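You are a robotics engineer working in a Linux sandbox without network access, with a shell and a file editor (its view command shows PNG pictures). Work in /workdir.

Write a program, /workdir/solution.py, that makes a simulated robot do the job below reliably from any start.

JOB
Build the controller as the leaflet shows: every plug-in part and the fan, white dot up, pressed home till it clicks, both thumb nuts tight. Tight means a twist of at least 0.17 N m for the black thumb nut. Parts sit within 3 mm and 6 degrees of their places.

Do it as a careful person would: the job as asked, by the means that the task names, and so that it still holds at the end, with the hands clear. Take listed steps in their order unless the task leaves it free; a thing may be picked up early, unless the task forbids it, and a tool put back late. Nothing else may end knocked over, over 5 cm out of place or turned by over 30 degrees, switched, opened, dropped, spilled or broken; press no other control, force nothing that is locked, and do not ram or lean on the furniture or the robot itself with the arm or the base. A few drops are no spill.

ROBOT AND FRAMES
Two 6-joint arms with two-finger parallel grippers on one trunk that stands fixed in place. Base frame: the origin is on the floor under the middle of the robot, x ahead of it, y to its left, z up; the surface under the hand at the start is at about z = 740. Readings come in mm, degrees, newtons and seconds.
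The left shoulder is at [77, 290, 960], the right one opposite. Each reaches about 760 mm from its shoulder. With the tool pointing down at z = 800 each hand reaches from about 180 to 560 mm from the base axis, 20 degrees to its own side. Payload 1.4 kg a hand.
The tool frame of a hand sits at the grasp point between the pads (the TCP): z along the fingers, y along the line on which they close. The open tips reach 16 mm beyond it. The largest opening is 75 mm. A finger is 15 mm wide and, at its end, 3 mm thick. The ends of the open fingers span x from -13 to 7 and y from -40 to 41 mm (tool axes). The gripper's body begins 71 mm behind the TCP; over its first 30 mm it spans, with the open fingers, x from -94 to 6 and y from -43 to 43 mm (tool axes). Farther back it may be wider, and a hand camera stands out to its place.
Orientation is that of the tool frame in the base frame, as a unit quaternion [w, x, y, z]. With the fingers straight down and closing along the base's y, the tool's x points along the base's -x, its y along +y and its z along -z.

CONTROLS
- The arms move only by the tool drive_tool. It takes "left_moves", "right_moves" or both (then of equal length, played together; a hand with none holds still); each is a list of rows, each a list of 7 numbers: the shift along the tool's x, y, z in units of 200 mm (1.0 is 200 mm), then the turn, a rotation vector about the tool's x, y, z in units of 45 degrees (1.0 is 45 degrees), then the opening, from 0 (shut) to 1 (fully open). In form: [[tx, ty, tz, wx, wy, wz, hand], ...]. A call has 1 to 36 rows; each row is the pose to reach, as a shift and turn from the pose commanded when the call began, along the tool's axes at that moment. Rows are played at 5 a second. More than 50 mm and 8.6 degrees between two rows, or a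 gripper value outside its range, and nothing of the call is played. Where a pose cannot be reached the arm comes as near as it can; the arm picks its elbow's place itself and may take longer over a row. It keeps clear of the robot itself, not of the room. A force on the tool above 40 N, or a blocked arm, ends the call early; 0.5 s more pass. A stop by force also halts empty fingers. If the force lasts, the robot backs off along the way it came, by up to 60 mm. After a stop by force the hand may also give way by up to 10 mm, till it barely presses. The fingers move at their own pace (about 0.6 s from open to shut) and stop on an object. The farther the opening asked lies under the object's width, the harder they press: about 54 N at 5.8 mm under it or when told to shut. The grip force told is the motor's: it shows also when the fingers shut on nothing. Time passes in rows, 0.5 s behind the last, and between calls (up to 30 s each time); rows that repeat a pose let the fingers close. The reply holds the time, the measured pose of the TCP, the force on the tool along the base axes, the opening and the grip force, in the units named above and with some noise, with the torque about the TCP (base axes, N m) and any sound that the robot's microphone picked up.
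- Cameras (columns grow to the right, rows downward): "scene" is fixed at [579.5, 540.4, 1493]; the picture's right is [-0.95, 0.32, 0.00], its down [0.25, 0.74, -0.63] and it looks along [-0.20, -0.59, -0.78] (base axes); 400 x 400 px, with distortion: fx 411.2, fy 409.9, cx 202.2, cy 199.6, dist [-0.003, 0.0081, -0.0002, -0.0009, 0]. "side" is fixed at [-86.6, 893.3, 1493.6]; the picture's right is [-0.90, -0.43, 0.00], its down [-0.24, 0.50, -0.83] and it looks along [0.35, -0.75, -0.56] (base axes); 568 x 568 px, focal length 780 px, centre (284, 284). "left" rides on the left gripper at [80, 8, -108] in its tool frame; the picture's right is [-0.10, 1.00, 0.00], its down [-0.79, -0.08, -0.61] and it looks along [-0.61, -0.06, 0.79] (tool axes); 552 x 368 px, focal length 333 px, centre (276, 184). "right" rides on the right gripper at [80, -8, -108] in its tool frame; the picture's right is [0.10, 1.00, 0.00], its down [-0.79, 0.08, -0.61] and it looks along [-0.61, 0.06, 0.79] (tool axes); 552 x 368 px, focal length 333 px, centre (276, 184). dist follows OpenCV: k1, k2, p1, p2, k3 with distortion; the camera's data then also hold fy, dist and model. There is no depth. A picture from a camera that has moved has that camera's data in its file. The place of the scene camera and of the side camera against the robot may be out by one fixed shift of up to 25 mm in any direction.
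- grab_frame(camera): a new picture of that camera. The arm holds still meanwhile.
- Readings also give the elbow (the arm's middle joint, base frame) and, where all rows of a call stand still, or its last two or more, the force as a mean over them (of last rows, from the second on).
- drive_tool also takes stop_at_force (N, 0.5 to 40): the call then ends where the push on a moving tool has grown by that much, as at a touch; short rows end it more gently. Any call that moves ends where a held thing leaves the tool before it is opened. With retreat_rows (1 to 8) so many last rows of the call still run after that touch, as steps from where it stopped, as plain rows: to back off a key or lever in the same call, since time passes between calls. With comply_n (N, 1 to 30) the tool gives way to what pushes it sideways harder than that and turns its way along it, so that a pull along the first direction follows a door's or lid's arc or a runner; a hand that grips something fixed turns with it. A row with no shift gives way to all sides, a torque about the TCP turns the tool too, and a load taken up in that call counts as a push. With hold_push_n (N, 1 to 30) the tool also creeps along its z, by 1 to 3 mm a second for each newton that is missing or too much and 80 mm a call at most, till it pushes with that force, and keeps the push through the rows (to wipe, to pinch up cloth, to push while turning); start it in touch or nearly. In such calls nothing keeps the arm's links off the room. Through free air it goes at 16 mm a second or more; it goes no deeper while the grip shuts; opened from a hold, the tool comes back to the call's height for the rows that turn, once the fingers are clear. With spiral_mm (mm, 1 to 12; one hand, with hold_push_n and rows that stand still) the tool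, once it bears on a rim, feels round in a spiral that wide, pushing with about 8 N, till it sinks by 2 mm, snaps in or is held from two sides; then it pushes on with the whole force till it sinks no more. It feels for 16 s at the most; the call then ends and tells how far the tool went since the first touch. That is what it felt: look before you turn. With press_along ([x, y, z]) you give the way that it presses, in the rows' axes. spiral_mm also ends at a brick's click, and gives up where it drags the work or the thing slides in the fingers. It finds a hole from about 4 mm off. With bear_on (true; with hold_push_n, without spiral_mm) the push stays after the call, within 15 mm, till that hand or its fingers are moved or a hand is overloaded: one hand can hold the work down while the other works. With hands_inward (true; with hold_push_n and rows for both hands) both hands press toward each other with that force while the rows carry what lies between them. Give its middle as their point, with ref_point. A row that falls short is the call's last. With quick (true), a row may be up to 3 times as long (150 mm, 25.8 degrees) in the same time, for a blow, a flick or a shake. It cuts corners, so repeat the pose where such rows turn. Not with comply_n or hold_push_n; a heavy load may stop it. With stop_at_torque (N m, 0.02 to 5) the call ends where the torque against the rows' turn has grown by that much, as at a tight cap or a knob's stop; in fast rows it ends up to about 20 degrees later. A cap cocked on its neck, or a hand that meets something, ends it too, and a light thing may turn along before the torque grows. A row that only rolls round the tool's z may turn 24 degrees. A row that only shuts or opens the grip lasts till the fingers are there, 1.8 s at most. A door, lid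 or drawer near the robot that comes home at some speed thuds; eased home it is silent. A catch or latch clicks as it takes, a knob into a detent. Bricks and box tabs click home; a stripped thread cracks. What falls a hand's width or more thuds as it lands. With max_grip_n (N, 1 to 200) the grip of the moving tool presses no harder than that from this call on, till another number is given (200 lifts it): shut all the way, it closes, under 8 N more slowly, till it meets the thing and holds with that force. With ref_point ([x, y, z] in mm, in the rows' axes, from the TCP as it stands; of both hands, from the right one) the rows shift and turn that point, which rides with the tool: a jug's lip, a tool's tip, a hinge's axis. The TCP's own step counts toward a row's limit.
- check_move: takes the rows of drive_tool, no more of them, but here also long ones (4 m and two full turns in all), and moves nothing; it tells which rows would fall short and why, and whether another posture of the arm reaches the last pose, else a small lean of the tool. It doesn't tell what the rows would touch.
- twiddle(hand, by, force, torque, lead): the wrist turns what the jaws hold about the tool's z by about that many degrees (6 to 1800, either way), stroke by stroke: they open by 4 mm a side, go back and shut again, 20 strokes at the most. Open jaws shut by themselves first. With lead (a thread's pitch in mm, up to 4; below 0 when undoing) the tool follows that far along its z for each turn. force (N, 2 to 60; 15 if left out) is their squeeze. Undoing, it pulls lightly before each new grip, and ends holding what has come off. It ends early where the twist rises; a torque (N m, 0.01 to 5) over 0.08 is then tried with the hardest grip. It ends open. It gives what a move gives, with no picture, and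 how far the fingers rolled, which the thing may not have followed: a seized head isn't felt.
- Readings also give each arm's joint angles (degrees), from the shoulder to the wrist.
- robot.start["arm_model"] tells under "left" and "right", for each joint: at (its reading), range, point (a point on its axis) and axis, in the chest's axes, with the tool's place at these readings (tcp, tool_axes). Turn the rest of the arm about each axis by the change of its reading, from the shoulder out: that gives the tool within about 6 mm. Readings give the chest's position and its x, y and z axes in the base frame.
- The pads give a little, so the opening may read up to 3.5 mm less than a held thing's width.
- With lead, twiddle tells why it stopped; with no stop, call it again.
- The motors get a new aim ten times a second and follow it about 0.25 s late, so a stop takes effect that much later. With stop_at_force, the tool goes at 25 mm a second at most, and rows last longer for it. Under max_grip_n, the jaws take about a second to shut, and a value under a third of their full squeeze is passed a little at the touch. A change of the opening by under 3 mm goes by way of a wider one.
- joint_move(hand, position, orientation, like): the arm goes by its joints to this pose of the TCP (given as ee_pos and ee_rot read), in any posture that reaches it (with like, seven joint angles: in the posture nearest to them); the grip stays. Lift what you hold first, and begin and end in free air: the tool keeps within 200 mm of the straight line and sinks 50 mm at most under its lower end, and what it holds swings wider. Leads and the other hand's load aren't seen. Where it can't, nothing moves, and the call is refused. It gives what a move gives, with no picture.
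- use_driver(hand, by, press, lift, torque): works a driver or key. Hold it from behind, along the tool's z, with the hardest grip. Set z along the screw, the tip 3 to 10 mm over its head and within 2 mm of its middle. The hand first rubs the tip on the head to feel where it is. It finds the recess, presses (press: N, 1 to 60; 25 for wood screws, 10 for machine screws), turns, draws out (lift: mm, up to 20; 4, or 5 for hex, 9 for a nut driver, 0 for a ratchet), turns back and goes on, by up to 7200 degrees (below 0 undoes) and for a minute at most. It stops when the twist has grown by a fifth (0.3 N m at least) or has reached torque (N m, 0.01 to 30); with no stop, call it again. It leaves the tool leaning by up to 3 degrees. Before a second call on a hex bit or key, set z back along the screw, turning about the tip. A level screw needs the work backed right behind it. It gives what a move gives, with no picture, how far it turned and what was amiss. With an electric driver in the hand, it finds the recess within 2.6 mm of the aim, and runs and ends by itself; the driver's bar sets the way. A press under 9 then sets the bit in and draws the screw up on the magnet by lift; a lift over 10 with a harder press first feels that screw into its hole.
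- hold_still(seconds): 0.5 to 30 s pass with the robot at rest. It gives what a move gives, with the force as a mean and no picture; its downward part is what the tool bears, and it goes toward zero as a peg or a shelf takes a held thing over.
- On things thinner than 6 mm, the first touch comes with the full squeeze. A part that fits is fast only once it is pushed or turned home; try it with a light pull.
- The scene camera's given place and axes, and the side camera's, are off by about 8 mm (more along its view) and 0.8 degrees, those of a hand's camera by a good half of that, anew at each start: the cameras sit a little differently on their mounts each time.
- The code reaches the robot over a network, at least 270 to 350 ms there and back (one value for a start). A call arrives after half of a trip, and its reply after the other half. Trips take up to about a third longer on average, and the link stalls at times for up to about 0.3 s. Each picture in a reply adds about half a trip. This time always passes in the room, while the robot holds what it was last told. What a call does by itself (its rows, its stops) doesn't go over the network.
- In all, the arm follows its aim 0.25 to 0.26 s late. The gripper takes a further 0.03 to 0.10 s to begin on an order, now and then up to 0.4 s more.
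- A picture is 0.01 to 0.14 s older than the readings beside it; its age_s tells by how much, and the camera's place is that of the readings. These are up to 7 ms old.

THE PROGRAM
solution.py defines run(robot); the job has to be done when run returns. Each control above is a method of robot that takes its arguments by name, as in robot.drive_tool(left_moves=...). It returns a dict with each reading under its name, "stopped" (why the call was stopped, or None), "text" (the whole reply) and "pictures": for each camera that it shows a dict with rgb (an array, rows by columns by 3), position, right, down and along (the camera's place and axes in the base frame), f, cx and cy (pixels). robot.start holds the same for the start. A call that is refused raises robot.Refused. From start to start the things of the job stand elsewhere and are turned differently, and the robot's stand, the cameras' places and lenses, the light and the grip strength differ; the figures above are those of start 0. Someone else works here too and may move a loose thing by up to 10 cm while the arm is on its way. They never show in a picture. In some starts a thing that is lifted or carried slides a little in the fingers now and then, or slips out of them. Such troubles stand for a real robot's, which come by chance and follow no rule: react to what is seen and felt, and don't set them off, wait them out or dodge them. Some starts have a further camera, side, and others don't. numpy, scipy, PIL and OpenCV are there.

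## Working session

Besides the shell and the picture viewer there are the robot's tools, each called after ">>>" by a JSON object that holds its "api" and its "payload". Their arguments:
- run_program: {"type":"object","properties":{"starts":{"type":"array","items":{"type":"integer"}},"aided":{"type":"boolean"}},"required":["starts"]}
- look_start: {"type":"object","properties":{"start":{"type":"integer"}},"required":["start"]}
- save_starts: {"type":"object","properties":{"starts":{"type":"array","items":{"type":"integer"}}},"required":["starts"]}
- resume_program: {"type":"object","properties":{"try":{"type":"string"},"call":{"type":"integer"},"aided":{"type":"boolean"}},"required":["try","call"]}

Start 0 reads:
clock: 0.0
left_ee_pos: [305.7, 133.8, 966.5]
left_ee_rot: [0.0, 0.003, 1.0, -0.003]
left_wrist_force: [-1.4, -0.3, -0.3]
left_ft_torque: [-0.03, -0.01, 0.03]
left_grip_width: 75.0
left_finger_force: 0.0
left_joint angles: [29.7, 13.4, 0.0, 92.6, 73.8, 89.7, 29.4]
left_elbow: [131.0, 259.9, 1217.0]
right_ee_pos: [312.4, -119.0, 966.5]
right_ee_rot: [0.002, -0.001, 1.0, 0.005]
right_wrist_force: [0.3, -0.4, 0.2]
right_ft_torque: [0.0, 0.0, 0.01]
right_grip_width: 75.0
right_finger_force: 0.0
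right_joint angles: [31.2, 16.2, 0.0, 89.1, 74.3, 89.6, 31.2]
right_elbow: [139.9, -250.9, 1213.9]
chest position: [-0.1, -0.2, 960.0]
chest axes: [[1.0, 0.0, 0.0], [0.0, 1.0, 0.0], [0.0, 0.0, 1.0]]
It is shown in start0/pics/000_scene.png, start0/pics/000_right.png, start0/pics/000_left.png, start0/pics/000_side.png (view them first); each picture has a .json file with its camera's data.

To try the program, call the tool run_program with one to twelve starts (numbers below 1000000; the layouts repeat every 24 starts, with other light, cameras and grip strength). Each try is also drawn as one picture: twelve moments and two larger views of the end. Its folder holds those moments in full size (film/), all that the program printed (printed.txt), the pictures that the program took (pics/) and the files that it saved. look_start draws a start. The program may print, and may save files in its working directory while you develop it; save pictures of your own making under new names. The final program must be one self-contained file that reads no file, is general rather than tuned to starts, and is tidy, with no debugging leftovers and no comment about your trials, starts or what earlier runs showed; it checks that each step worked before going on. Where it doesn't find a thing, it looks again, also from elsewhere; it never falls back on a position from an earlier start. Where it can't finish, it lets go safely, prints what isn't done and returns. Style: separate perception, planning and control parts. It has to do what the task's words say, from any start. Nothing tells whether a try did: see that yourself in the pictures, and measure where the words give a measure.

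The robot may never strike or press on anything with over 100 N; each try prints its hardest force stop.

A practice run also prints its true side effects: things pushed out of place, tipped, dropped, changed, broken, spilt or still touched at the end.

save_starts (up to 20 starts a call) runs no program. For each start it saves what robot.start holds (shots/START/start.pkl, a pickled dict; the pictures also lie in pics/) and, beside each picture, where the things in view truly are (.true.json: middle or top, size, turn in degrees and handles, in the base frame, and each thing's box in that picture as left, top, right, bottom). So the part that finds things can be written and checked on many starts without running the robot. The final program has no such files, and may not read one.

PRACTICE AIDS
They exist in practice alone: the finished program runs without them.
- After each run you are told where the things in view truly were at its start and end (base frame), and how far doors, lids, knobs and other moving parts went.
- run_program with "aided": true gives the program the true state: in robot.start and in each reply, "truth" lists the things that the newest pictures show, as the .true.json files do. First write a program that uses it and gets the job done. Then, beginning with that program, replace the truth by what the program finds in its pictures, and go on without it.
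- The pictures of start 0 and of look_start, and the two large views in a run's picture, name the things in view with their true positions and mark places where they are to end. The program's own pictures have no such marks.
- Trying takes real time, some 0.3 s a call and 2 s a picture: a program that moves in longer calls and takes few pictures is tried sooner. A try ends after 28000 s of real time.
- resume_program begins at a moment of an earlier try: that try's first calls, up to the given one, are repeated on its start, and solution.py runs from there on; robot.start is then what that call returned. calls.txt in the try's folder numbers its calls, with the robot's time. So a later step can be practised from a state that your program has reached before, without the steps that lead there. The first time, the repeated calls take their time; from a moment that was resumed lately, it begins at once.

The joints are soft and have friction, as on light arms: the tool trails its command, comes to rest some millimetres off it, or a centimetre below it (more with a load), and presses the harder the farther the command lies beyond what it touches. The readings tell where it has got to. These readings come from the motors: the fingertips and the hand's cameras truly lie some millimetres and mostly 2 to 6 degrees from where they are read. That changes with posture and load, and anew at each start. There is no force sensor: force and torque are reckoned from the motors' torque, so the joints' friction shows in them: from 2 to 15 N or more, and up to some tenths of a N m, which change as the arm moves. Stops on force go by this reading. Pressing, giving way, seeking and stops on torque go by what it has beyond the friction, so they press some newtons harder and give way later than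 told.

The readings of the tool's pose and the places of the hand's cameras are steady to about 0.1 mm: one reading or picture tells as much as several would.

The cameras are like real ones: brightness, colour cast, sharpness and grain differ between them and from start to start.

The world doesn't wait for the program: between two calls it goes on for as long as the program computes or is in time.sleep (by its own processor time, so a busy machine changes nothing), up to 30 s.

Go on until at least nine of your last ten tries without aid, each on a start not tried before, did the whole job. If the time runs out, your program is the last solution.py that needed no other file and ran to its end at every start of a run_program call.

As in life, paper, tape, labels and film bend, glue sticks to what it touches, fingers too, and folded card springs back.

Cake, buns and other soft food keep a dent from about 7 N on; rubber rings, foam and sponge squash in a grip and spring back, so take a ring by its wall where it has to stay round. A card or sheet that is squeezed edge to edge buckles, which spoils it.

```bash
cd /workdir; ls -laR . | head -50; cat start0/pics/*.json; nproc; free -g; python3 -V; pip list 2>/dev/null
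```

```text
.:
total 16
drwxr-xr-x  4 agent agent 4096 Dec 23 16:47 .
drwxr-xr-x 22 root  root  4096 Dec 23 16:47 ..
drwxr-xr-x  2 agent agent 4096 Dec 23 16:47 pics
drwxr-xr-x  3 agent agent 4096 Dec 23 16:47 start0

./pics:
total 8
drwxr-xr-x 2 agent agent 4096 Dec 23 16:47 .
drwxr-xr-x 4 agent agent 4096 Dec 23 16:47 ..

./start0:
total 12
drwxr-xr-x 3 agent agent 4096 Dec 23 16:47 .
drwxr-xr-x 4 agent agent 4096 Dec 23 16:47 ..
drwxr-xr-x 2 agent agent 4096 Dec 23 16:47 pics

./start0/pics:
total 1384
drwxr-xr-x 2 agent agent   4096 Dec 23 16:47 .
drwxr-xr-x 3 agent agent   4096 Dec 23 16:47 ..
-rw-r--r-- 1 agent agent    197 Jan  1  1970 000_left.json
-rw-r--r-- 1 agent agent 311573 Jan  1  1970 000_left.png
-rw-r--r-- 1 agent agent    197 Jan  1  1970 000_right.json
-rw-r--r-- 1 agent agent 281011 Jan  1  1970 000_right.png
-rw-r--r-- 1 agent agent    275 Jan  1  1970 000_scene.json
-rw-r--r-- 1 agent agent 230786 Jan  1  1970 000_scene.png
-rw-r--r-- 1 agent agent    197 Jan  1  1970 000_side.json
-rw-r--r-- 1 agent agent 561112 Jan  1  1970 000_side.png
{"position": [226.0, 142.4, 1074.7], "right": [0.105, 0.9944, -0.0055], "down": [0.7874, -0.0798, 0.6113], "along": [0.6074, -0.0685, -0.7914], "f": 333.0, "cx": 276.0, "cy": 184.0, "age_s": 0.019}{"position": [232.8, -128.3, 1073.7], "right": [-0.0975, 0.9952, 0.0101], "down": [0.7861, 0.0707, 0.6142], "along": [0.6104, 0.0678, -0.7891], "f": 333.0, "cx": 276.0, "cy": 184.0, "age_s": 0.023}{"position": [579.5, 540.4, 1493.0], "right": [-0.9479, 0.3187, 0.0], "down": [0.2484, 0.7389, -0.6264], "along": [-0.1996, -0.5937, -0.7795], "f": 411.2, "cx": 202.2, "cy": 199.6, "fy": 409.9, "dist": [-0.003, 0.0081, -0.0002, -0.0009, 0], "model": "radial", "age_s": 0.041}{"position": [-86.6, 893.3, 1493.6], "right": [-0.9041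, -0.4274, 0.0], "down": [-0.2382, 0.5038, -0.8303], "along": [0.3549, -0.7507, -0.5573], "f": 780.3, "cx": 284.0, "cy": 284.0, "age_s": 0.027}2
               total        used        free      shared  buff/cache   available
Mem:               3           0           3           0           0           3
Swap:              0           0           0
Python 3.13.15
```

View /workdir/start0/pics/000_scene.png

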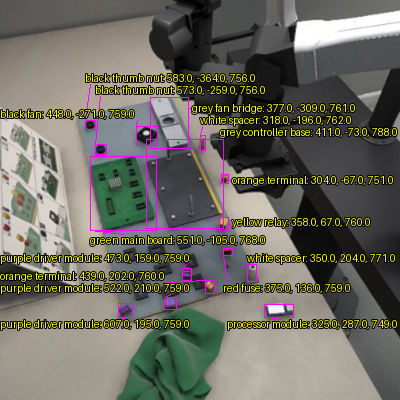

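View /workdir/start0/pics/000_right.png

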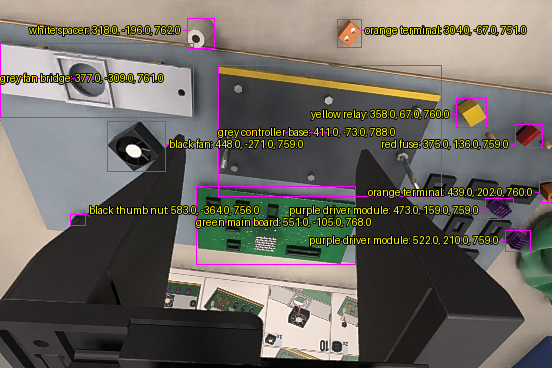

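View /workdir/start0/pics/000_left.png

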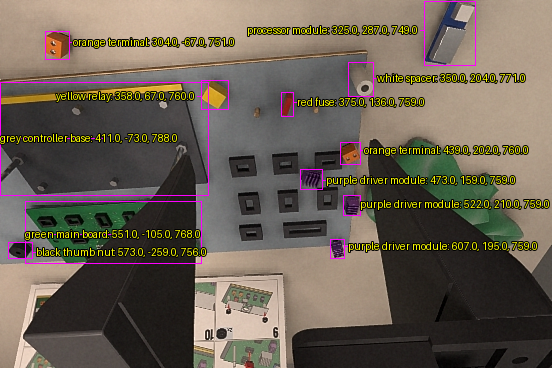

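View /workdir/start0/pics/000_side.png

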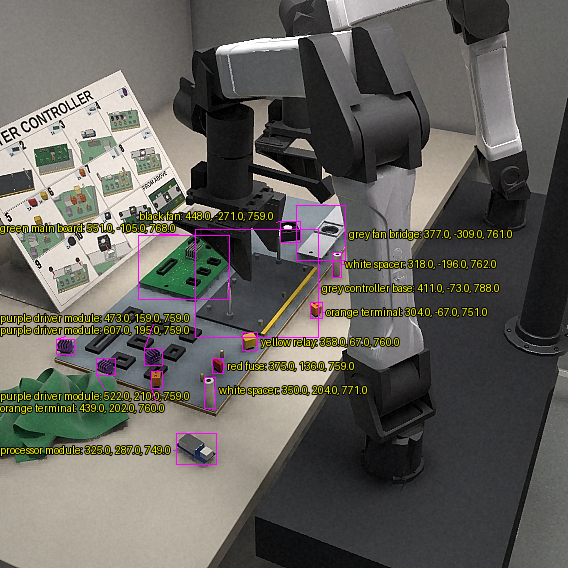

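>>> {"api": "save_starts", "payload": {"starts": [0,1,2,3,4,5,6,7,8,9,10,11]}}

```text
shots/0: start.pkl, pics/000_scene.true.json, pics/000_right.true.json, pics/000_left.true.json, pics/000_side.true.json
shots/1: start.pkl, pics/000_scene.true.json, pics/000_right.true.json, pics/000_left.true.json, pics/000_side.true.json
shots/2: start.pkl, pics/000_scene.true.json, pics/000_right.true.json, pics/000_left.true.json, pics/000_side.true.json
shots/3: start.pkl, pics/000_scene.true.json, pics/000_right.true.json, pics/000_left.true.json, pics/000_side.true.json
shots/4: start.pkl, pics/000_scene.true.json, pics/000_right.true.json, pics/000_left.true.json, pics/000_side.true.json
shots/5: start.pkl, pics/000_scene.true.json, pics/000_right.true.json, pics/000_left.true.json, pics/000_side.true.json
shots/6: start.pkl, pics/000_scene.true.json, pics/000_right.true.json, pics/000_left.true.json, pics/000_side.true.json
shots/7: start.pkl, pics/000_scene.true.json, pics/000_right.true.json, pics/000_left.true.json, pics/000_side.true.json
shots/8: start.pkl, pics/000_scene.true.json, pics/000_right.true.json, pics/000_left.true.json, pics/000_side.true.json
shots/9: start.pkl, pics/000_scene.true.json, pics/000_right.true.json, pics/000_left.true.json, pics/000_side.true.json
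shots/10: start.pkl, pics/000_scene.true.json, pics/000_right.true.json, pics/000_left.true.json, pics/000_side.true.json
shots/11: start.pkl, pics/000_scene.true.json, pics/000_right.true.json, pics/000_left.true.json, pics/000_side.true.json
```

>>> {"api": "look_start", "payload": {"start": 1}}

```text
clock: 0.0
left_ee_pos: [252.7, 102.6, 1016.0]
left_ee_rot: [-0.001, 0.002, 1.0, -0.003]
left_wrist_force: [-0.7, 0.2, 0.8]
left_ft_torque: [-0.03, -0.01, 0.01]
left_grip_width: 75.1
left_finger_force: 0.1
left_joint angles: [39.7, 8.3, 0.0, 87.4, 84.1, 89.7, 39.5]
left_elbow: [104.9, 262.9, 1220.8]
right_ee_pos: [306.3, -130.1, 1001.3]
right_ee_rot: [-0.003, -0.003, 1.0, 0.001]
right_wrist_force: [0.1, 0.7, -0.5]
right_ft_torque: [0.03, -0.02, 0.0]
right_grip_width: 75.1
right_finger_force: 0.0
right_joint angles: [30.2, 14.5, 0.0, 83.4, 82.2, 89.7, 29.9]
right_elbow: [133.8, -257.0, 1215.9]
chest position: [0.0, -0.1, 959.9]
chest axes: [[1.0, 0.0, 0.0], [0.0, 1.0, 0.0], [0.0, 0.0, 1.0]]
pictures: runs/002_start1/pics/000_scene.png, runs/002_start1/pics/000_right.png, runs/002_start1/pics/000_left.png, runs/002_start1/pics/000_side.png
```

```bash
cd /workdir; ls shots/0 shots/0/pics; python3 -c "
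import pickle,json
s=pickle.load(open('shots/0/start.pkl','rb'))
for k,v in s.items():
    if k=='pictures':
        for c,p in v.items(): print(c,{kk:(vv.shape if kk=='rgb' else vv) for kk,vv in p.items()})
    else: print(k,repr(v)[:2500])
t=json.load(open('shots/0/pics/000_scene.true.json'))
print(type(t))
for x in (t if isinstance(t,list) else t.items()): print(x)
"; python3 -c "import cv2,scipy,numpy,PIL;print(cv2.__version__,scipy.__version__,numpy.__version__)"; python3 -c "import torch" ; python3 -c "import sklearn"; python3 -c "import matplotlib"; which gcc g++ cc
```

```text
shots/0:
pics
start.pkl

shots/0/pics:
000_left.json
000_left.png
000_left.true.json
000_right.json
000_right.png
000_right.true.json
000_scene.json
000_scene.png
000_scene.true.json
000_side.json
000_side.png
000_side.true.json
stopped None
text 'clock: 0.0\nleft_ee_pos: [305.7, 133.8, 966.5]\nleft_ee_rot: [0.0, 0.003, 1.0, -0.003]\nleft_wrist_force: [-1.4, -0.3, -0.3]\nleft_ft_torque: [-0.03, -0.01, 0.03]\nleft_grip_width: 75.0\nleft_finger_force: 0.0\nleft_joint angles: [29.7, 13.4, 0.0, 92.6, 73.8, 89.7, 29.4]\nleft_elbow: [131.0, 259.9, 1217.0]\nright_ee_pos: [312.4, -119.0, 966.5]\nright_ee_rot: [0.002, -0.001, 1.0, 0.005]\nright_wrist_force: [0.3, -0.4, 0.2]\nright_ft_torque: [0.0, 0.0, 0.01]\nright_grip_width: 75.0\nright_finger_force: 0.0\nright_joint angles: [31.2, 16.2, 0.0, 89.1, 74.3, 89.6, 31.2]\nright_elbow: [139.9, -250.9, 1213.9]\nchest position: [-0.1, -0.2, 960.0]\nchest axes: [[1.0, 0.0, 0.0], [0.0, 1.0, 0.0], [0.0, 0.0, 1.0]]'
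clock 0.0
left_ee_pos [305.7, 133.8, 966.5]
left_ee_rot [0.0, 0.003, 1.0, -0.003]
left_wrist_force [-1.4, -0.3, -0.3]
left_ft_torque [-0.03, -0.01, 0.03]
left_grip_width 75.0
left_finger_force 0.0
left_joint angles [29.7, 13.4, 0.0, 92.6, 73.8, 89.7, 29.4]
left_elbow [131.0, 259.9, 1217.0]
right_ee_pos [312.4, -119.0, 966.5]
right_ee_rot [0.002, -0.001, 1.0, 0.005]
right_wrist_force [0.3, -0.4, 0.2]
right_ft_torque [0.0, 0.0, 0.01]
right_grip_width 75.0
right_finger_force 0.0
right_joint angles [31.2, 16.2, 0.0, 89.1, 74.3, 89.6, 31.2]
right_elbow [139.9, -250.9, 1213.9]
chest position [-0.1, -0.2, 960.0]
chest axes [[1.0, 0.0, 0.0], [0.0, 1.0, 0.0], [0.0, 0.0, 1.0]]
scene {'position': array([ 579.5,  540.4, 1493. ]), 'right': array([-0.9479,  0.3187,  0.    ]), 'down': array([ 0.2484,  0.7389, -0.6264]), 'along': array([-0.1996, -0.5937, -0.7795]), 'f': 411.2, 'cx': 202.2, 'cy': 199.6, 'fy': 409.9, 'dist': array([-0.003 ,  0.0081, -0.0002, -0.0009,  0.    ]), 'model': 'radial', 'age_s': 0.041, 'rgb': (400, 400, 3)}
right {'position': array([ 232.8, -128.3, 1073.7]), 'right': array([-0.0975,  0.9952,  0.0101]), 'down': array([0.7861, 0.0707, 0.6142]), 'along': array([ 0.6104,  0.0678, -0.7891]), 'f': 333.0, 'cx': 276.0, 'cy': 184.0, 'age_s': 0.023, 'rgb': (368, 552, 3)}
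left {'position': array([ 226. ,  142.4, 1074.7]), 'right': array([ 0.105 ,  0.9944, -0.0055]), 'down': array([ 0.7874, -0.0798,  0.6113]), 'along': array([ 0.6074, -0.0685, -0.7914]), 'f': 333.0, 'cx': 276.0, 'cy': 184.0, 'age_s': 0.019, 'rgb': (368, 552, 3)}
side {'position': array([ -86.6,  893.3, 1493.6]), 'right': array([-0.9041, -0.4274,  0.    ]), 'down': array([-0.2382,  0.5038, -0.8303]), 'along': array([ 0.3549, -0.7507, -0.5573]), 'f': 780.3, 'cx': 284.0, 'cy': 284.0, 'age_s': 0.027, 'rgb': (568, 568, 3)}
arm_model {'left': {'at': [29.75, 13.45, 0.0, 92.59, 73.83, 89.71, 29.41], 'range': [[-148.0, 173.0], [-88.0, 118.0], [0.0, 0.0], [2.0, 175.0], [-88.0, 88.0], [2.0, 178.0], [-118.0, 118.0]], 'point': [[60.0, 300.0, -40.9], [77.4, 290.1, 0.0], [77.4, 290.1, 0.0], [130.7, 259.6, 256.8], [349.5, 134.5, 246.7], [383.9, 114.9, 172.8], [349.6, 134.3, 137.4]], 'axis': [[0.0, 0.0, -1.0], [0.4962, 0.8682, 0.0], [0.0, 0.0, 0.0], [0.4962, 0.8682, 0.0], [0.4962, 0.8682, 0.0], [0.8682, -0.4962, 0.0023], [0.0005, 0.0056, 1.0]], 'slides': [False, False, False, False, False, False, False], 'tcp': [305.6, 133.8, 6.5], 'tool_axes': [[-1.0, 0.006, 0.0005], [0.006, 1.0, -0.0056], [-0.0005, -0.0056, -1.0]]}, 'right': {'at': [31.24, 16.17, 0.0, 89.09, 74.32, 89.59, 31.16], 'range': [[-148.0, 173.0], [-88.0, 118.0], [0.0, 0.0], [2.0, 175.0], [-88.0, 88.0], [2.0, 178.0], [-118.0, 118.0]], 'point': [[60.0, -300.0, -40.9], [77.1, -289.6, 0.0], [77.1, -289.6, 0.0], [139.9, -251.5, 253.6], [355.5, -120.7, 247.0], [389.8, -100.0, 173.3], [356.1, -120.1, 137.7]], 'axis': [[0.0, 0.0, 1.0], [-0.5186, 0.855, 0.0], [0.0, 0.0, 0.0], [-0.5186, 0.855, 0.0], [-0.5186, 0.855, 0.0], [-0.855, -0.5186, -0.0074], [0.0027, 0.0099, -0.9999]], 'slides': [False, False, False, False, False, False, False],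 'tcp': [312.5, -118.9, 6.6], 'tool_axes': [[-1.0, -0.0014, -0.0027], [-0.0014, 1.0, 0.0099], [0.0027, 0.0099, -0.9999]]}}
<class 'dict'>
('time_s', 0.0)
('things', [{'name': 'grey controller base', 'centre': [411.0, -73.0, 788.0], 'size': [216.0, 126.0, 79.0], 'yaw': -90.0, 'tilt': 0, 'foot_top_z': [749.0, 828.0], 'box': [146, 139, 223, 228]}, {'name': 'green main board', 'centre': [551.0, -105.0, 768.0], 'size': [204.0, 112.0, 22.0], 'yaw': -90.0, 'tilt': 0, 'foot_top_z': [757.0, 779.0], 'box': [90, 156, 156, 230]}, {'name': 'white spacer', 'centre': [350.0, 204.0, 771.0], 'size': [14.0, 14.0, 44.0], 'yaw': 10.0, 'tilt': 0, 'foot_top_z': [749.0, 793.0], 'box': [247, 264, 256, 281]}, {'name': 'white spacer', 'centre': [318.0, -196.0, 762.0], 'size': [14.0, 14.0, 44.0], 'yaw': 159.0, 'tilt': 0, 'foot_top_z': [740.0, 784.0], 'box': [200, 135, 205, 150]}, {'name': 'grey fan bridge', 'centre': [377.0, -309.0, 761.0], 'size': [204.0, 50.0, 9.0], 'yaw': -90.0, 'tilt': 0, 'foot_top_z': [757.0, 766.0], 'box': [150, 97, 188, 148]}, {'name': 'processor module', 'centre': [325.0, 287.0, 749.0], 'size': [52.0, 22.0, 17.0], 'yaw': -14.0, 'tilt': 0, 'foot_top_z': [740.0, 757.0], 'box': [264, 304, 293, 317]}, {'name': 'purple driver module', 'centre': [522.0, 210.0, 759.0], 'size': [16.0, 22.0, 20.0], 'yaw': 82.0, 'tilt': 0, 'foot_top_z': [749.0, 768.0], 'box': [164, 297, 176, 309]}, {'name': 'purple driver module', 'centre': [607.0, 195.0, 759.0], 'size': [16.0, 22.0, 20.0], 'yaw': 104.0, 'tilt': 0, 'foot_top_z': [749.0, 768.0], 'box': [118, 303, 132, 317]}, {'name': 'purple driver module', 'centre': [473.0, 159.0, 759.0], 'size': [16.0, 22.0, 20.0], 'yaw': 160.0, 'tilt': 0, 'foot_top_z': [749.0, 768.0], 'box': [182, 268, 191, 280]}, {'name': 'yellow relay', 'centre': [358.0, 67.0, 760.0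], 'size': [19.0, 16.0, 22.0], 'yaw': -130.0, 'tilt': 0, 'foot_top_z': [749.0, 771.0], 'box': [219, 217, 228, 230]}, {'name': 'red fuse', 'centre': [375.0, 136.0, 759.0], 'size': [19.0, 6.0, 20.0], 'yaw': -20.0, 'tilt': 0, 'foot_top_z': [749.0, 768.0], 'box': [223, 248, 232, 255]}, {'name': 'orange terminal', 'centre': [304.0, -67.0, 751.0], 'size': [16.0, 13.0, 22.0], 'yaw': -30.0, 'tilt': 0, 'foot_top_z': [740.0, 761.0], 'box': [221, 174, 228, 183]}, {'name': 'orange terminal', 'centre': [439.0, 202.0, 760.0], 'size': [16.0, 13.0, 22.0], 'yaw': 117.0, 'tilt': 0, 'foot_top_z': [749.0, 770.0], 'box': [205, 280, 214, 293]}, {'name': 'black thumb nut', 'centre': [573.0, -259.0, 756.0], 'size': [25.0, 25.0, 14.0], 'yaw': -153.0, 'tilt': 0, 'foot_top_z': [749.0, 763.0], 'box': [95, 144, 106, 154]}, {'name': 'black thumb nut', 'centre': [583.0, -364.0, 756.0], 'size': [25.0, 25.0, 14.0], 'yaw': 148.0, 'tilt': 0, 'foot_top_z': [749.0, 763.0], 'box': [85, 120, 95, 129]}, {'name': 'black fan', 'centre': [448.0, -271.0, 759.0], 'size': [40.0, 40.0, 20.0], 'yaw': 37.0, 'tilt': 0, 'foot_top_z': [749.0, 769.0], 'box': [136, 126, 157, 145]}])
4.12.0 1.16.1 2.3.5Traceback (most recent call last):
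  File "<string>", line 1, in <module>
    import torch
ModuleNotFoundError: No module named 'torch'
Traceback (most recent call last):
  File "<string>", line 1, in <module>
    import sklearn
ModuleNotFoundError: No module named 'sklearn'
Traceback (most recent call last):
  File "<string>", line 1, in <module>
    import matplotlib
ModuleNotFoundError: No module named 'matplotlib'
which: no gcc in (/usr/local/sbin:/usr/local/bin:/usr/sbin:/usr/bin:/sbin:/bin)
which: no g++ in (/usr/local/sbin:/usr/local/bin:/usr/sbin:/usr/bin:/sbin:/bin)
which: no cc in (/usr/local/sbin:/usr/local/bin:/usr/sbin:/usr/bin:/sbin:/bin)
```

```bash
cd /workdir; cat > show_truth.py <<'E'
import json,sys
def load(s):
    out={}
    for c in ['scene','side','left','right']:
        try: t=json.load(open(f'shots/{s}/pics/000_{c}.true.json'))
        except: continue
        for x in t['things']:
            out[(x['name'],tuple(x['centre']))]=x
    return list(out.values())
if __name__=='__main__':
  for s in sys.argv[1:]:
    print('---',s)
    for x in sorted(load(s),key=lambda x:x['name']): print(f"{x['name'][:22]:22s}",*[int(v) for v in x['centre']],'|',*[int(v) for v in x['size']],'|',int(x['yaw']),x['tilt'],*[int(v) for v in x['foot_top_z']], {k:v for k,v in x.items() if k not in('name','centre','size','yaw','tilt','foot_top_z','box')} or '')
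E
python3 show_truth.py 1 2 3 4
python3 -c "
from PIL import Image
W=Image.new('RGB',(1600,1200))
for i in range(12):
    W.paste(Image.open(f'shots/{i}/pics/000_scene.png').resize((400,400)),((i%4)*400,(i//4)*400))
W.save('pics/m.png')
"; ls shots/*/pics/*.png | grep -c side
```

```text
--- 1
black fan              410 -324 759 | 40 40 20 | -46 0 749 769 
black thumb nut        224 -349 747 | 25 25 14 | -167 0 740 754 
black thumb nut        409 -416 756 | 25 25 14 | -139 0 749 763 
green main board       501 -155 768 | 204 112 22 | -90 0 757 779 
grey controller base   361 -123 788 | 216 126 79 | -90 0 749 828 
grey fan bridge        327 -359 761 | 204 50 9 | -90 0 757 766 
orange terminal        381 18 760 | 16 13 22 | 42 0 749 770 
orange terminal        227 140 751 | 16 13 22 | 85 0 740 761 
processor module       438 152 758 | 52 22 17 | 179 3 749 767 
purple driver module   338 21 759 | 16 22 20 | -137 0 749 768 
purple driver module   438 91 759 | 16 22 20 | 80 2 749 769 
purple driver module   267 -84 750 | 16 22 20 | -93 0 740 759 
red fuse               240 71 750 | 19 6 20 | -60 0 740 759 
white spacer           371 105 771 | 14 14 44 | 59 0 749 793 
white spacer           335 184 762 | 14 14 44 | -73 0 740 784 
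yellow relay           578 124 751 | 19 16 22 | 130 0 740 762 
--- 2
black fan              471 -321 759 | 40 40 20 | -54 0 749 769 
black thumb nut        451 -404 756 | 25 25 14 | -93 0 749 763 
black thumb nut        271 -404 747 | 25 25 14 | -28 0 740 754 
green main board       551 -155 768 | 204 112 22 | -90 0 757 779 
grey controller base   411 -123 788 | 216 126 79 | -90 0 749 828 
grey fan bridge        377 -359 761 | 204 50 9 | -90 0 757 766 
orange terminal        260 -144 751 | 16 13 22 | -21 0 740 761 
orange terminal        453 -264 760 | 16 13 22 | -47 0 749 770 
processor module       624 110 755 | 52 22 17 | -149 20 737 773 
purple driver module   355 119 759 | 16 22 20 | -102 0 749 768 
purple driver module   432 61 759 | 16 22 20 | 136 2 749 769 
purple driver module   610 2 759 | 16 22 20 | -149 0 749 768 
red fuse               362 21 759 | 19 6 20 | -121 0 749 768 
white spacer           309 50 762 | 14 14 44 | 95 0 740 784 
white spacer           318 99 762 | 14 14 44 | -49 0 740 784 
yellow relay           458 7 760 | 19 16 22 | -14 3 749 772 
--- 3
black fan              244 -126 750 | 40 40 20 | 107 0 740 760 
black thumb nut        411 -193 756 | 25 25 14 | -18 0 749 763 
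black thumb nut        402 -344 756 | 25 25 14 | -161 0 749 763 
green main board       501 -55 768 | 204 112 22 | -90 0 757 779 
grey controller base   361 -23 788 | 216 126 79 | -90 0 749 828 
grey fan bridge        327 -259 761 | 204 50 9 | -90 0 757 766 
orange terminal        203 287 751 | 16 13 22 | 169 0 740 761 
orange terminal        302 298 751 | 16 13 22 | -23 0 740 761 
processor module       263 202 750 | 52 22 17 | 148 4 739 760 
purple driver module   369 144 759 | 16 22 20 | 156 0 749 768 
purple driver module   471 254 759 | 16 22 20 | -124 3 749 769 
purple driver module   224 146 750 | 16 22 20 | -116 0 740 759 
red fuse               559 248 759 | 19 6 20 | 7 0 749 768 
white spacer           265 291 762 | 14 14 44 | 37 0 740 784 
white spacer           429 250 771 | 14 14 44 | -31 0 749 793 
yellow relay           265 77 751 | 19 16 22 | -149 0 740 762 
--- 4
black fan              286 -220 750 | 40 40 20 | 28 0 740 760 
black thumb nut        486 -423 756 | 25 25 14 | 26 0 749 763 
black thumb nut        469 -241 756 | 25 25 14 | -170 0 749 763 
green main board       551 -105 768 | 204 112 22 | -90 0 757 779 
grey controller base   411 -73 788 | 216 126 79 | -90 0 749 828 
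grey fan bridge        377 -309 761 | 204 50 9 | -90 0 757 766 
orange terminal        268 112 751 | 16 13 22 | -126 0 740 761 
orange terminal        336 76 760 | 16 13 22 | 54 0 749 770 
processor module       570 150 758 | 52 22 17 | -90 0 749 767 
purple driver module   379 202 759 | 16 22 20 | 92 0 749 768 
purple driver module   410 153 759 | 16 22 20 | 11 0 749 768 
purple driver module   425 106 759 | 16 22 20 | 175 0 749 768 
red fuse               401 66 759 | 19 6 20 | -100 0 749 768 
white spacer           608 61 771 | 14 14 44 | 151 0 749 793 
white spacer           605 197 771 | 14 14 44 | -84 0 749 793 
yellow relay           569 200 760 | 19 16 22 | 110 0 749 771 
12
```

View /workdir/pics/m.png

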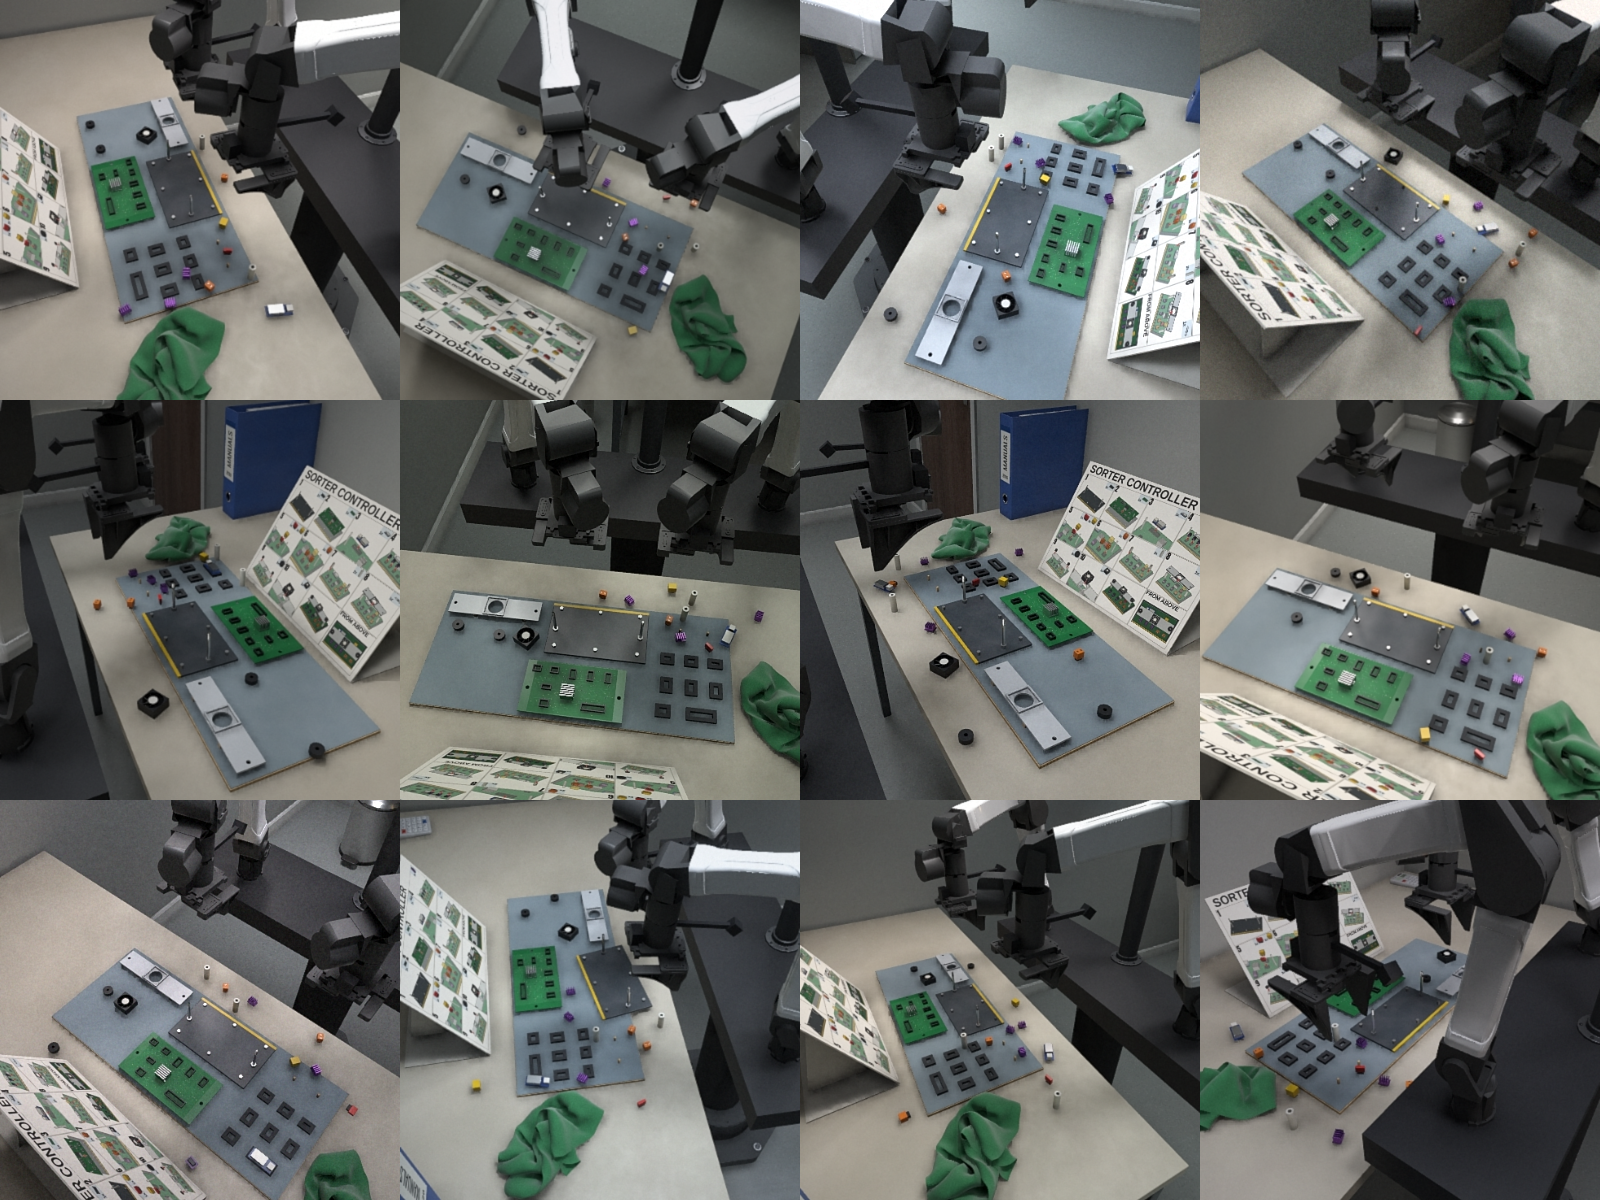

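>>> {"api": "save_starts", "payload": {"starts": [12,13,14,15,16,17,18,19,20,21,22,23]}}

```text
shots/12: start.pkl, pics/000_scene.true.json, pics/000_right.true.json, pics/000_left.true.json, pics/000_side.true.json
shots/13: start.pkl, pics/000_scene.true.json, pics/000_right.true.json, pics/000_left.true.json, pics/000_side.true.json
shots/14: start.pkl, pics/000_scene.true.json, pics/000_right.true.json, pics/000_left.true.json, pics/000_side.true.json
shots/15: start.pkl, pics/000_scene.true.json, pics/000_right.true.json, pics/000_left.true.json, pics/000_side.true.json
shots/16: start.pkl, pics/000_scene.true.json, pics/000_right.true.json, pics/000_left.true.json, pics/000_side.true.json
shots/17: start.pkl, pics/000_scene.true.json, pics/000_right.true.json, pics/000_left.true.json, pics/000_side.true.json
shots/18: start.pkl, pics/000_scene.true.json, pics/000_right.true.json, pics/000_left.true.json, pics/000_side.true.json
shots/19: start.pkl, pics/000_scene.true.json, pics/000_right.true.json, pics/000_left.true.json, pics/000_side.true.json
shots/20: start.pkl, pics/000_scene.true.json, pics/000_right.true.json, pics/000_left.true.json, pics/000_side.true.json
shots/21: start.pkl, pics/000_scene.true.json, pics/000_right.true.json, pics/000_left.true.json, pics/000_side.true.json
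shots/22: start.pkl, pics/000_scene.true.json, pics/000_right.true.json, pics/000_left.true.json, pics/000_side.true.json
shots/23: start.pkl, pics/000_scene.true.json, pics/000_right.true.json, pics/000_left.true.json, pics/000_side.true.json
```

```bash
cd /workdir; cat > solution.py <<'E'
import numpy as np
from scipy.spatial.transform import Rotation as Rot
from PIL import Image
def Rq(q): return Rot.from_quat([q[1],q[2],q[3],q[0]]).as_matrix()
def qR(R):
    x,y,z,w=Rot.from_matrix(R).as_quat(); return [w,x,y,z]
DOWN=np.diag([-1.,1,-1])
def run(robot):
    s=robot.start
    cmd={h:[np.array(s[h+'_ee_pos']),Rq(s[h+'_ee_rot'])] for h in('left','right')}
    def go(h,p,R,op=1.0):
        p0,R0=cmd[h]; d=R0.T@(np.array(p)-p0); w=Rot.from_matrix(R0.T@R).as_rotvec(degrees=True)
        n=int(max(np.linalg.norm(d)/30,np.linalg.norm(w)/7))+1
        rows=[[*(d*k/n/200),*(w*k/n/45),op] for k in range(1,n+1)]
        r=robot.drive_tool(**{h+'_moves':[[float(v) for v in x] for x in rows]})
        cmd[h]=[np.array(p,float),R]
        print(r['text']); print(list(r['pictures']))
        return r
    def ry(a): return Rot.from_euler('y',a,degrees=True).as_matrix()
    go('left',[300,300,1000],DOWN)
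    go('right',[400,-100,1000],ry(-25)@DOWN)
    robot.grab_frame(camera='right')
    go('right',[480,-100,1000],ry(-45)@DOWN)
    robot.grab_frame(camera='right')
    for y in(-200,-100,0):
      for z in (920,830):
        go('right',[590+(z-830)*0.4,y,z],ry(-60)@DOWN)
        r=robot.grab_frame(camera='right')
    print(r['text'], r.keys())
E
```

```text
(no output)
```

View /workdir/runs/002_start1/pics/000_side.png

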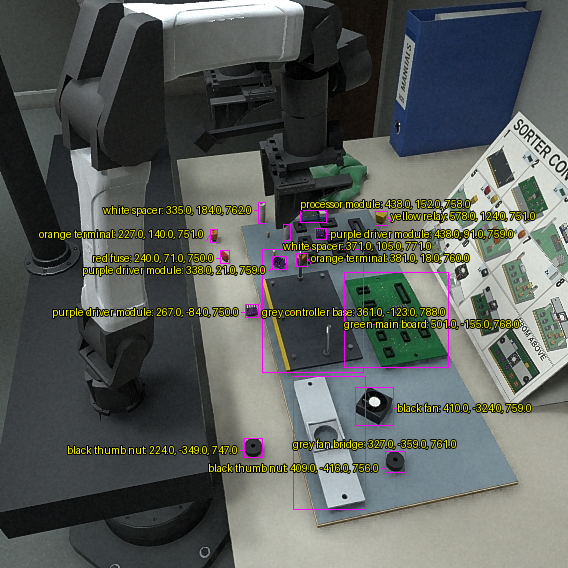

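>>> {"api": "run_program", "payload": {"starts": [0], "aided": true}}

```text
start 0: the program ran to its end; ended at 21 s after 17 calls; force stops 0; side effects: none; picture: runs/004_start0/film.png
truly, at the start (base frame, mm): grey controller base middle [411.0, -73.0, 788.0], turned -90.0 degrees; green main board middle [551.0, -105.0, 768.0], turned -90.0 degrees; white spacer middle [350.0, 204.0, 771.0], turned 10.0 degrees; white spacer middle [318.0, -196.0, 762.0], turned 159.0 degrees; grey fan bridge middle [377.0, -309.0, 761.0], turned -90.0 degrees; processor module middle [325.0, 287.0, 749.0], turned -14.0 degrees; purple driver module middle [522.0, 210.0, 759.0], turned 82.0 degrees; purple driver module middle [607.0, 195.0, 759.0], turned 104.0 degrees; purple driver module middle [473.0, 159.0, 759.0], turned 160.0 degrees; yellow relay middle [358.0, 67.0, 760.0], turned -130.0 degrees; red fuse middle [375.0, 136.0, 759.0], turned -20.0 degrees; orange terminal middle [304.0, -67.0, 751.0], turned -30.0 degrees; orange terminal middle [439.0, 202.0, 760.0], turned 117.0 degrees; black thumb nut middle [573.0, -259.0, 756.0], turned -153.0 degrees; black thumb nut middle [583.0, -364.0, 756.0], turned 148.0 degrees; black fan middle [448.0, -271.0, 759.0], turned 37.0 degrees
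truly, at the end (base frame, mm): grey controller base middle [411.0, -73.0, 788.0], turned -90.0 degrees; green main board middle [551.0, -105.0, 768.0], turned -90.0 degrees; white spacer middle [350.0, 204.0, 771.0], turned 10.0 degrees; white spacer middle [318.0, -196.0, 762.0], turned 159.0 degrees; grey fan bridge middle [377.0, -309.0, 761.0], turned -90.0 degrees; processor module middle [325.0, 287.0, 749.0], turned -14.0 degrees; purple driver module middle [522.0, 210.0, 759.0], turned 82.0 degrees; purple driver module middle [607.0, 195.0, 759.0], turned 104.0 degrees; purple driver module middle [473.0, 159.0, 759.0], turned 160.0 degrees; yellow relay middle [358.0, 67.0, 760.0], turned -130.0 degrees; red fuse middle [375.0, 136.0, 759.0], turned -20.0 degrees; orange terminal middle [304.0, -67.0, 751.0], turned -30.0 degrees; orange terminal middle [439.0, 202.0, 760.0], turned 117.0 degrees; black thumb nut middle [573.0, -259.0, 756.0], turned -153.0 degrees; black thumb nut middle [583.0, -364.0, 756.0], turned 148.0 degrees; black fan middle [448.0, -271.0, 759.0], turned 37.0 degrees
about the tool's z of: [100.0, -130.0]
chest position: [-0.1, -0.2, 960.0]
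chest axes: [[1.0, 0.0, 0.0], [0.0, 1.0, 0.0], [0.0, 0.0, 1.0]]
[]
clock: 15.7
left_ee_pos: [300.5, 300.3, 999.5]
left_ee_rot: [-0.001, -0.003, 1.0, 0.003]
left_wrist_force: [-0.8, 0.6, 0.1]
left_ft_torque: [0.0, -0.01, -0.02]
left_grip_width: 75.0
left_finger_force: 0.0
left_joint angles: [0.1, 2.9, 0.0, 97.2, 80.0, 90.3, 0.3]
left_elbow: [93.0, 300.2, 1223.8]
right_ee_pos: [589.0, -99.7, 831.2]
right_ee_rot: [0.498, -0.002, 0.867, 0.0]
right_wrist_force: [0.6, -0.3, 1.4]
right_ft_torque: [-0.01, 0.05, 0.03]
right_grip_width: 75.0
right_finger_force: 0.1
right_joint angles: [26.1, 42.5, 0.0, 101.1, -20.6, 112.3, 13.7]
right_elbow: [237.9, -212.8, 1155.0]
right joints allow a turn about the tool's z of: [100.0, -130.0]
chest position: [-0.1, -0.2, 960.0]
chest axes: [[1.0, 0.0, 0.0], [0.0, 1.0, 0.0], [0.0, 0.0, 1.0]]
[]
clock: 18.2
left_ee_pos: [300.5, 300.3, 999.5]
left_ee_rot: [-0.001, -0.003, 1.0, 0.003]
left_wrist_force: [-0.7, -0.4, 0.3]
left_ft_torque: [0.03, 0.01, 0.03]
left_grip_width: 75.0
left_finger_force: 0.0
left_joint angles: [0.0, 2.9, 0.0, 97.2, 80.0, 90.3, 0.3]
left_elbow: [93.0, 300.2, 1223.8]
right_ee_pos: [625.9, 1.2, 921.3]
right_ee_rot: [0.501, -0.002, 0.866, 0.002]
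right_wrist_force: [-3.0, -1.8, -0.2]
right_ft_torque: [0.05, 0.0, 0.04]
right_grip_width: 75.0
right_finger_force: 0.1
right_joint angles: [34.1, 51.2, 0.0, 61.8, 11.6, 118.7, 18.5]
right_elbow: [246.9, -173.1, 1125.0]
right joints allow a turn about the tool's z of: [100.0, -140.0]
chest position: [-0.1, -0.2, 960.0]
chest axes: [[1.0, 0.0, 0.0], [0.0, 1.0, 0.0], [0.0, 0.0, 1.0]]
[]
clock: 20.6
left_ee_pos: [300.5, 300.3, 999.5]
left_ee_rot: [-0.001, -0.003, 1.0, 0.003]
left_wrist_force: [1.0, -0.2, -0.2]
left_ft_torque: [0.01, -0.04, 0.03]
left_grip_width: 75.0
left_finger_force: 0.1
left_joint angles: [0.1, 2.9, 0.0, 97.2, 80.0, 90.3, 0.3]
left_elbow: [93.0, 300.2, 1223.8]
right_ee_pos: [590.7, 0.3, 831.3]
right_ee_rot: [0.499, -0.002, 0.867, 0.0]
right_wrist_force: [-0.7, -0.7, 1.0]
right_ft_torque: [-0.04, 0.06, 0.02]
right_grip_width: 75.0
right_finger_force: 0.0
right_joint angles: [36.2, 52.2, 0.0, 81.4, -7.8, 120.6, 20.0]
right_elbow: [244.0, -164.9, 1121.8]
right joints allow a turn about the tool's z of: [100.0, -140.0]
chest position: [-0.1, -0.2, 960.0]
chest axes: [[1.0, 0.0, 0.0], [0.0, 1.0, 0.0], [0.0, 0.0, 1.0]]
[]
taken dict_keys(['stopped', 'text', 'taken', 'truth', 'pictures'])
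```

```bash
cd /workdir; ls runs/004_start0 runs/004_start0/pics runs/004_start0/film; cat runs/004_start0/calls.txt | cut -c1-150 | head; python3 -c "
from PIL import Image
import glob
fs=sorted(glob.glob('runs/004_start0/pics/*right.png'))[1:]
print(fs)
W=Image.new('RGB',(552*3,368*3))
for i,f in enumerate(fs[:9]):
    W.paste(Image.open(f),((i%3)*552,(i//3)*368))
W.save('pics/m.png')
"
```

```text
runs/004_start0:
calls.txt
film
film.png
pics
printed.txt
solution.py

runs/004_start0/film:
00_0s.png
01_0s.png
02_6s.png
03_6s.png
04_6s.png
05_11s.png
06_11s.png
07_16s.png
08_16s.png
09_16s.png
10_21s.png
11_21s.png

runs/004_start0/pics:
000_left.json
000_left.png
000_right.json
000_right.png
000_scene.json
000_scene.png
000_side.json
000_side.png
003_right.json
003_right.png
006_right.json
006_right.png
008_right.json
008_right.png
011_right.json
011_right.png
013_right.json
013_right.png
015_right.json
015_right.png
018_right.json
018_right.png
020_right.json
020_right.png
1 2.0 s drive_tool
2 3.7 s drive_tool
3 4.1 s grab_frame
4 5.8 s drive_tool
5 6.2 s grab_frame
6 8.7 s drive_tool
7 9.1 s grab_frame
8 11.0 s drive_tool
9 11.4 s grab_frame
10 13.5 s drive_tool
['runs/004_start0/pics/003_right.png', 'runs/004_start0/pics/006_right.png', 'runs/004_start0/pics/008_right.png', 'runs/004_start0/pics/011_right.png', 'runs/004_start0/pics/013_right.png', 'runs/004_start0/pics/015_right.png', 'runs/004_start0/pics/018_right.png', 'runs/004_start0/pics/020_right.png']
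```

View /workdir/pics/m.png

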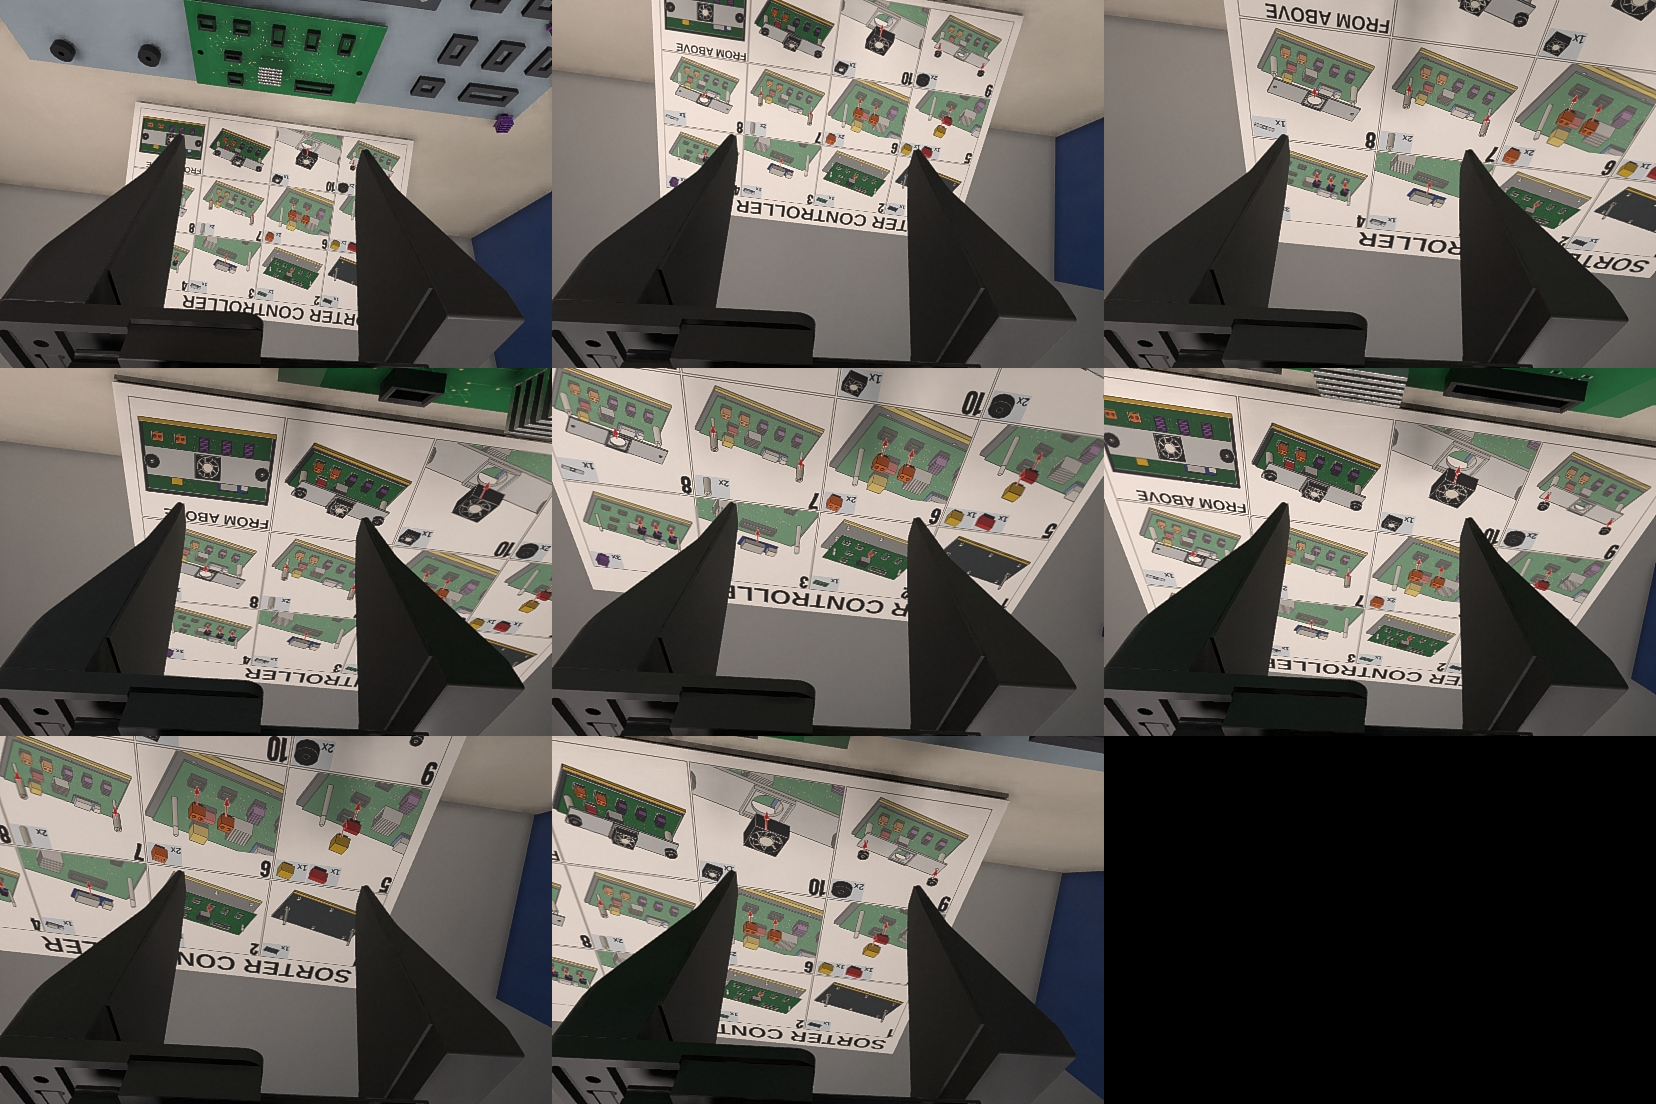

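```bash
cd /workdir; python3 -c "
from PIL import Image
P='runs/004_start0/pics/'
def c(f,b,s): 
    i=Image.open(P+f).crop(b).rotate(180); return i.resize((int(i.width*s),int(i.height*s)),Image.LANCZOS)
W=Image.new('RGB',(1600,1150))
W.paste(c('011_right.png',(125,30,430,170),4),(0,0))
W.paste(c('013_right.png',(20,20,552,250),2.8),(0,560))
W.save('pics/m.png')
"
```

```text
(no output)
```

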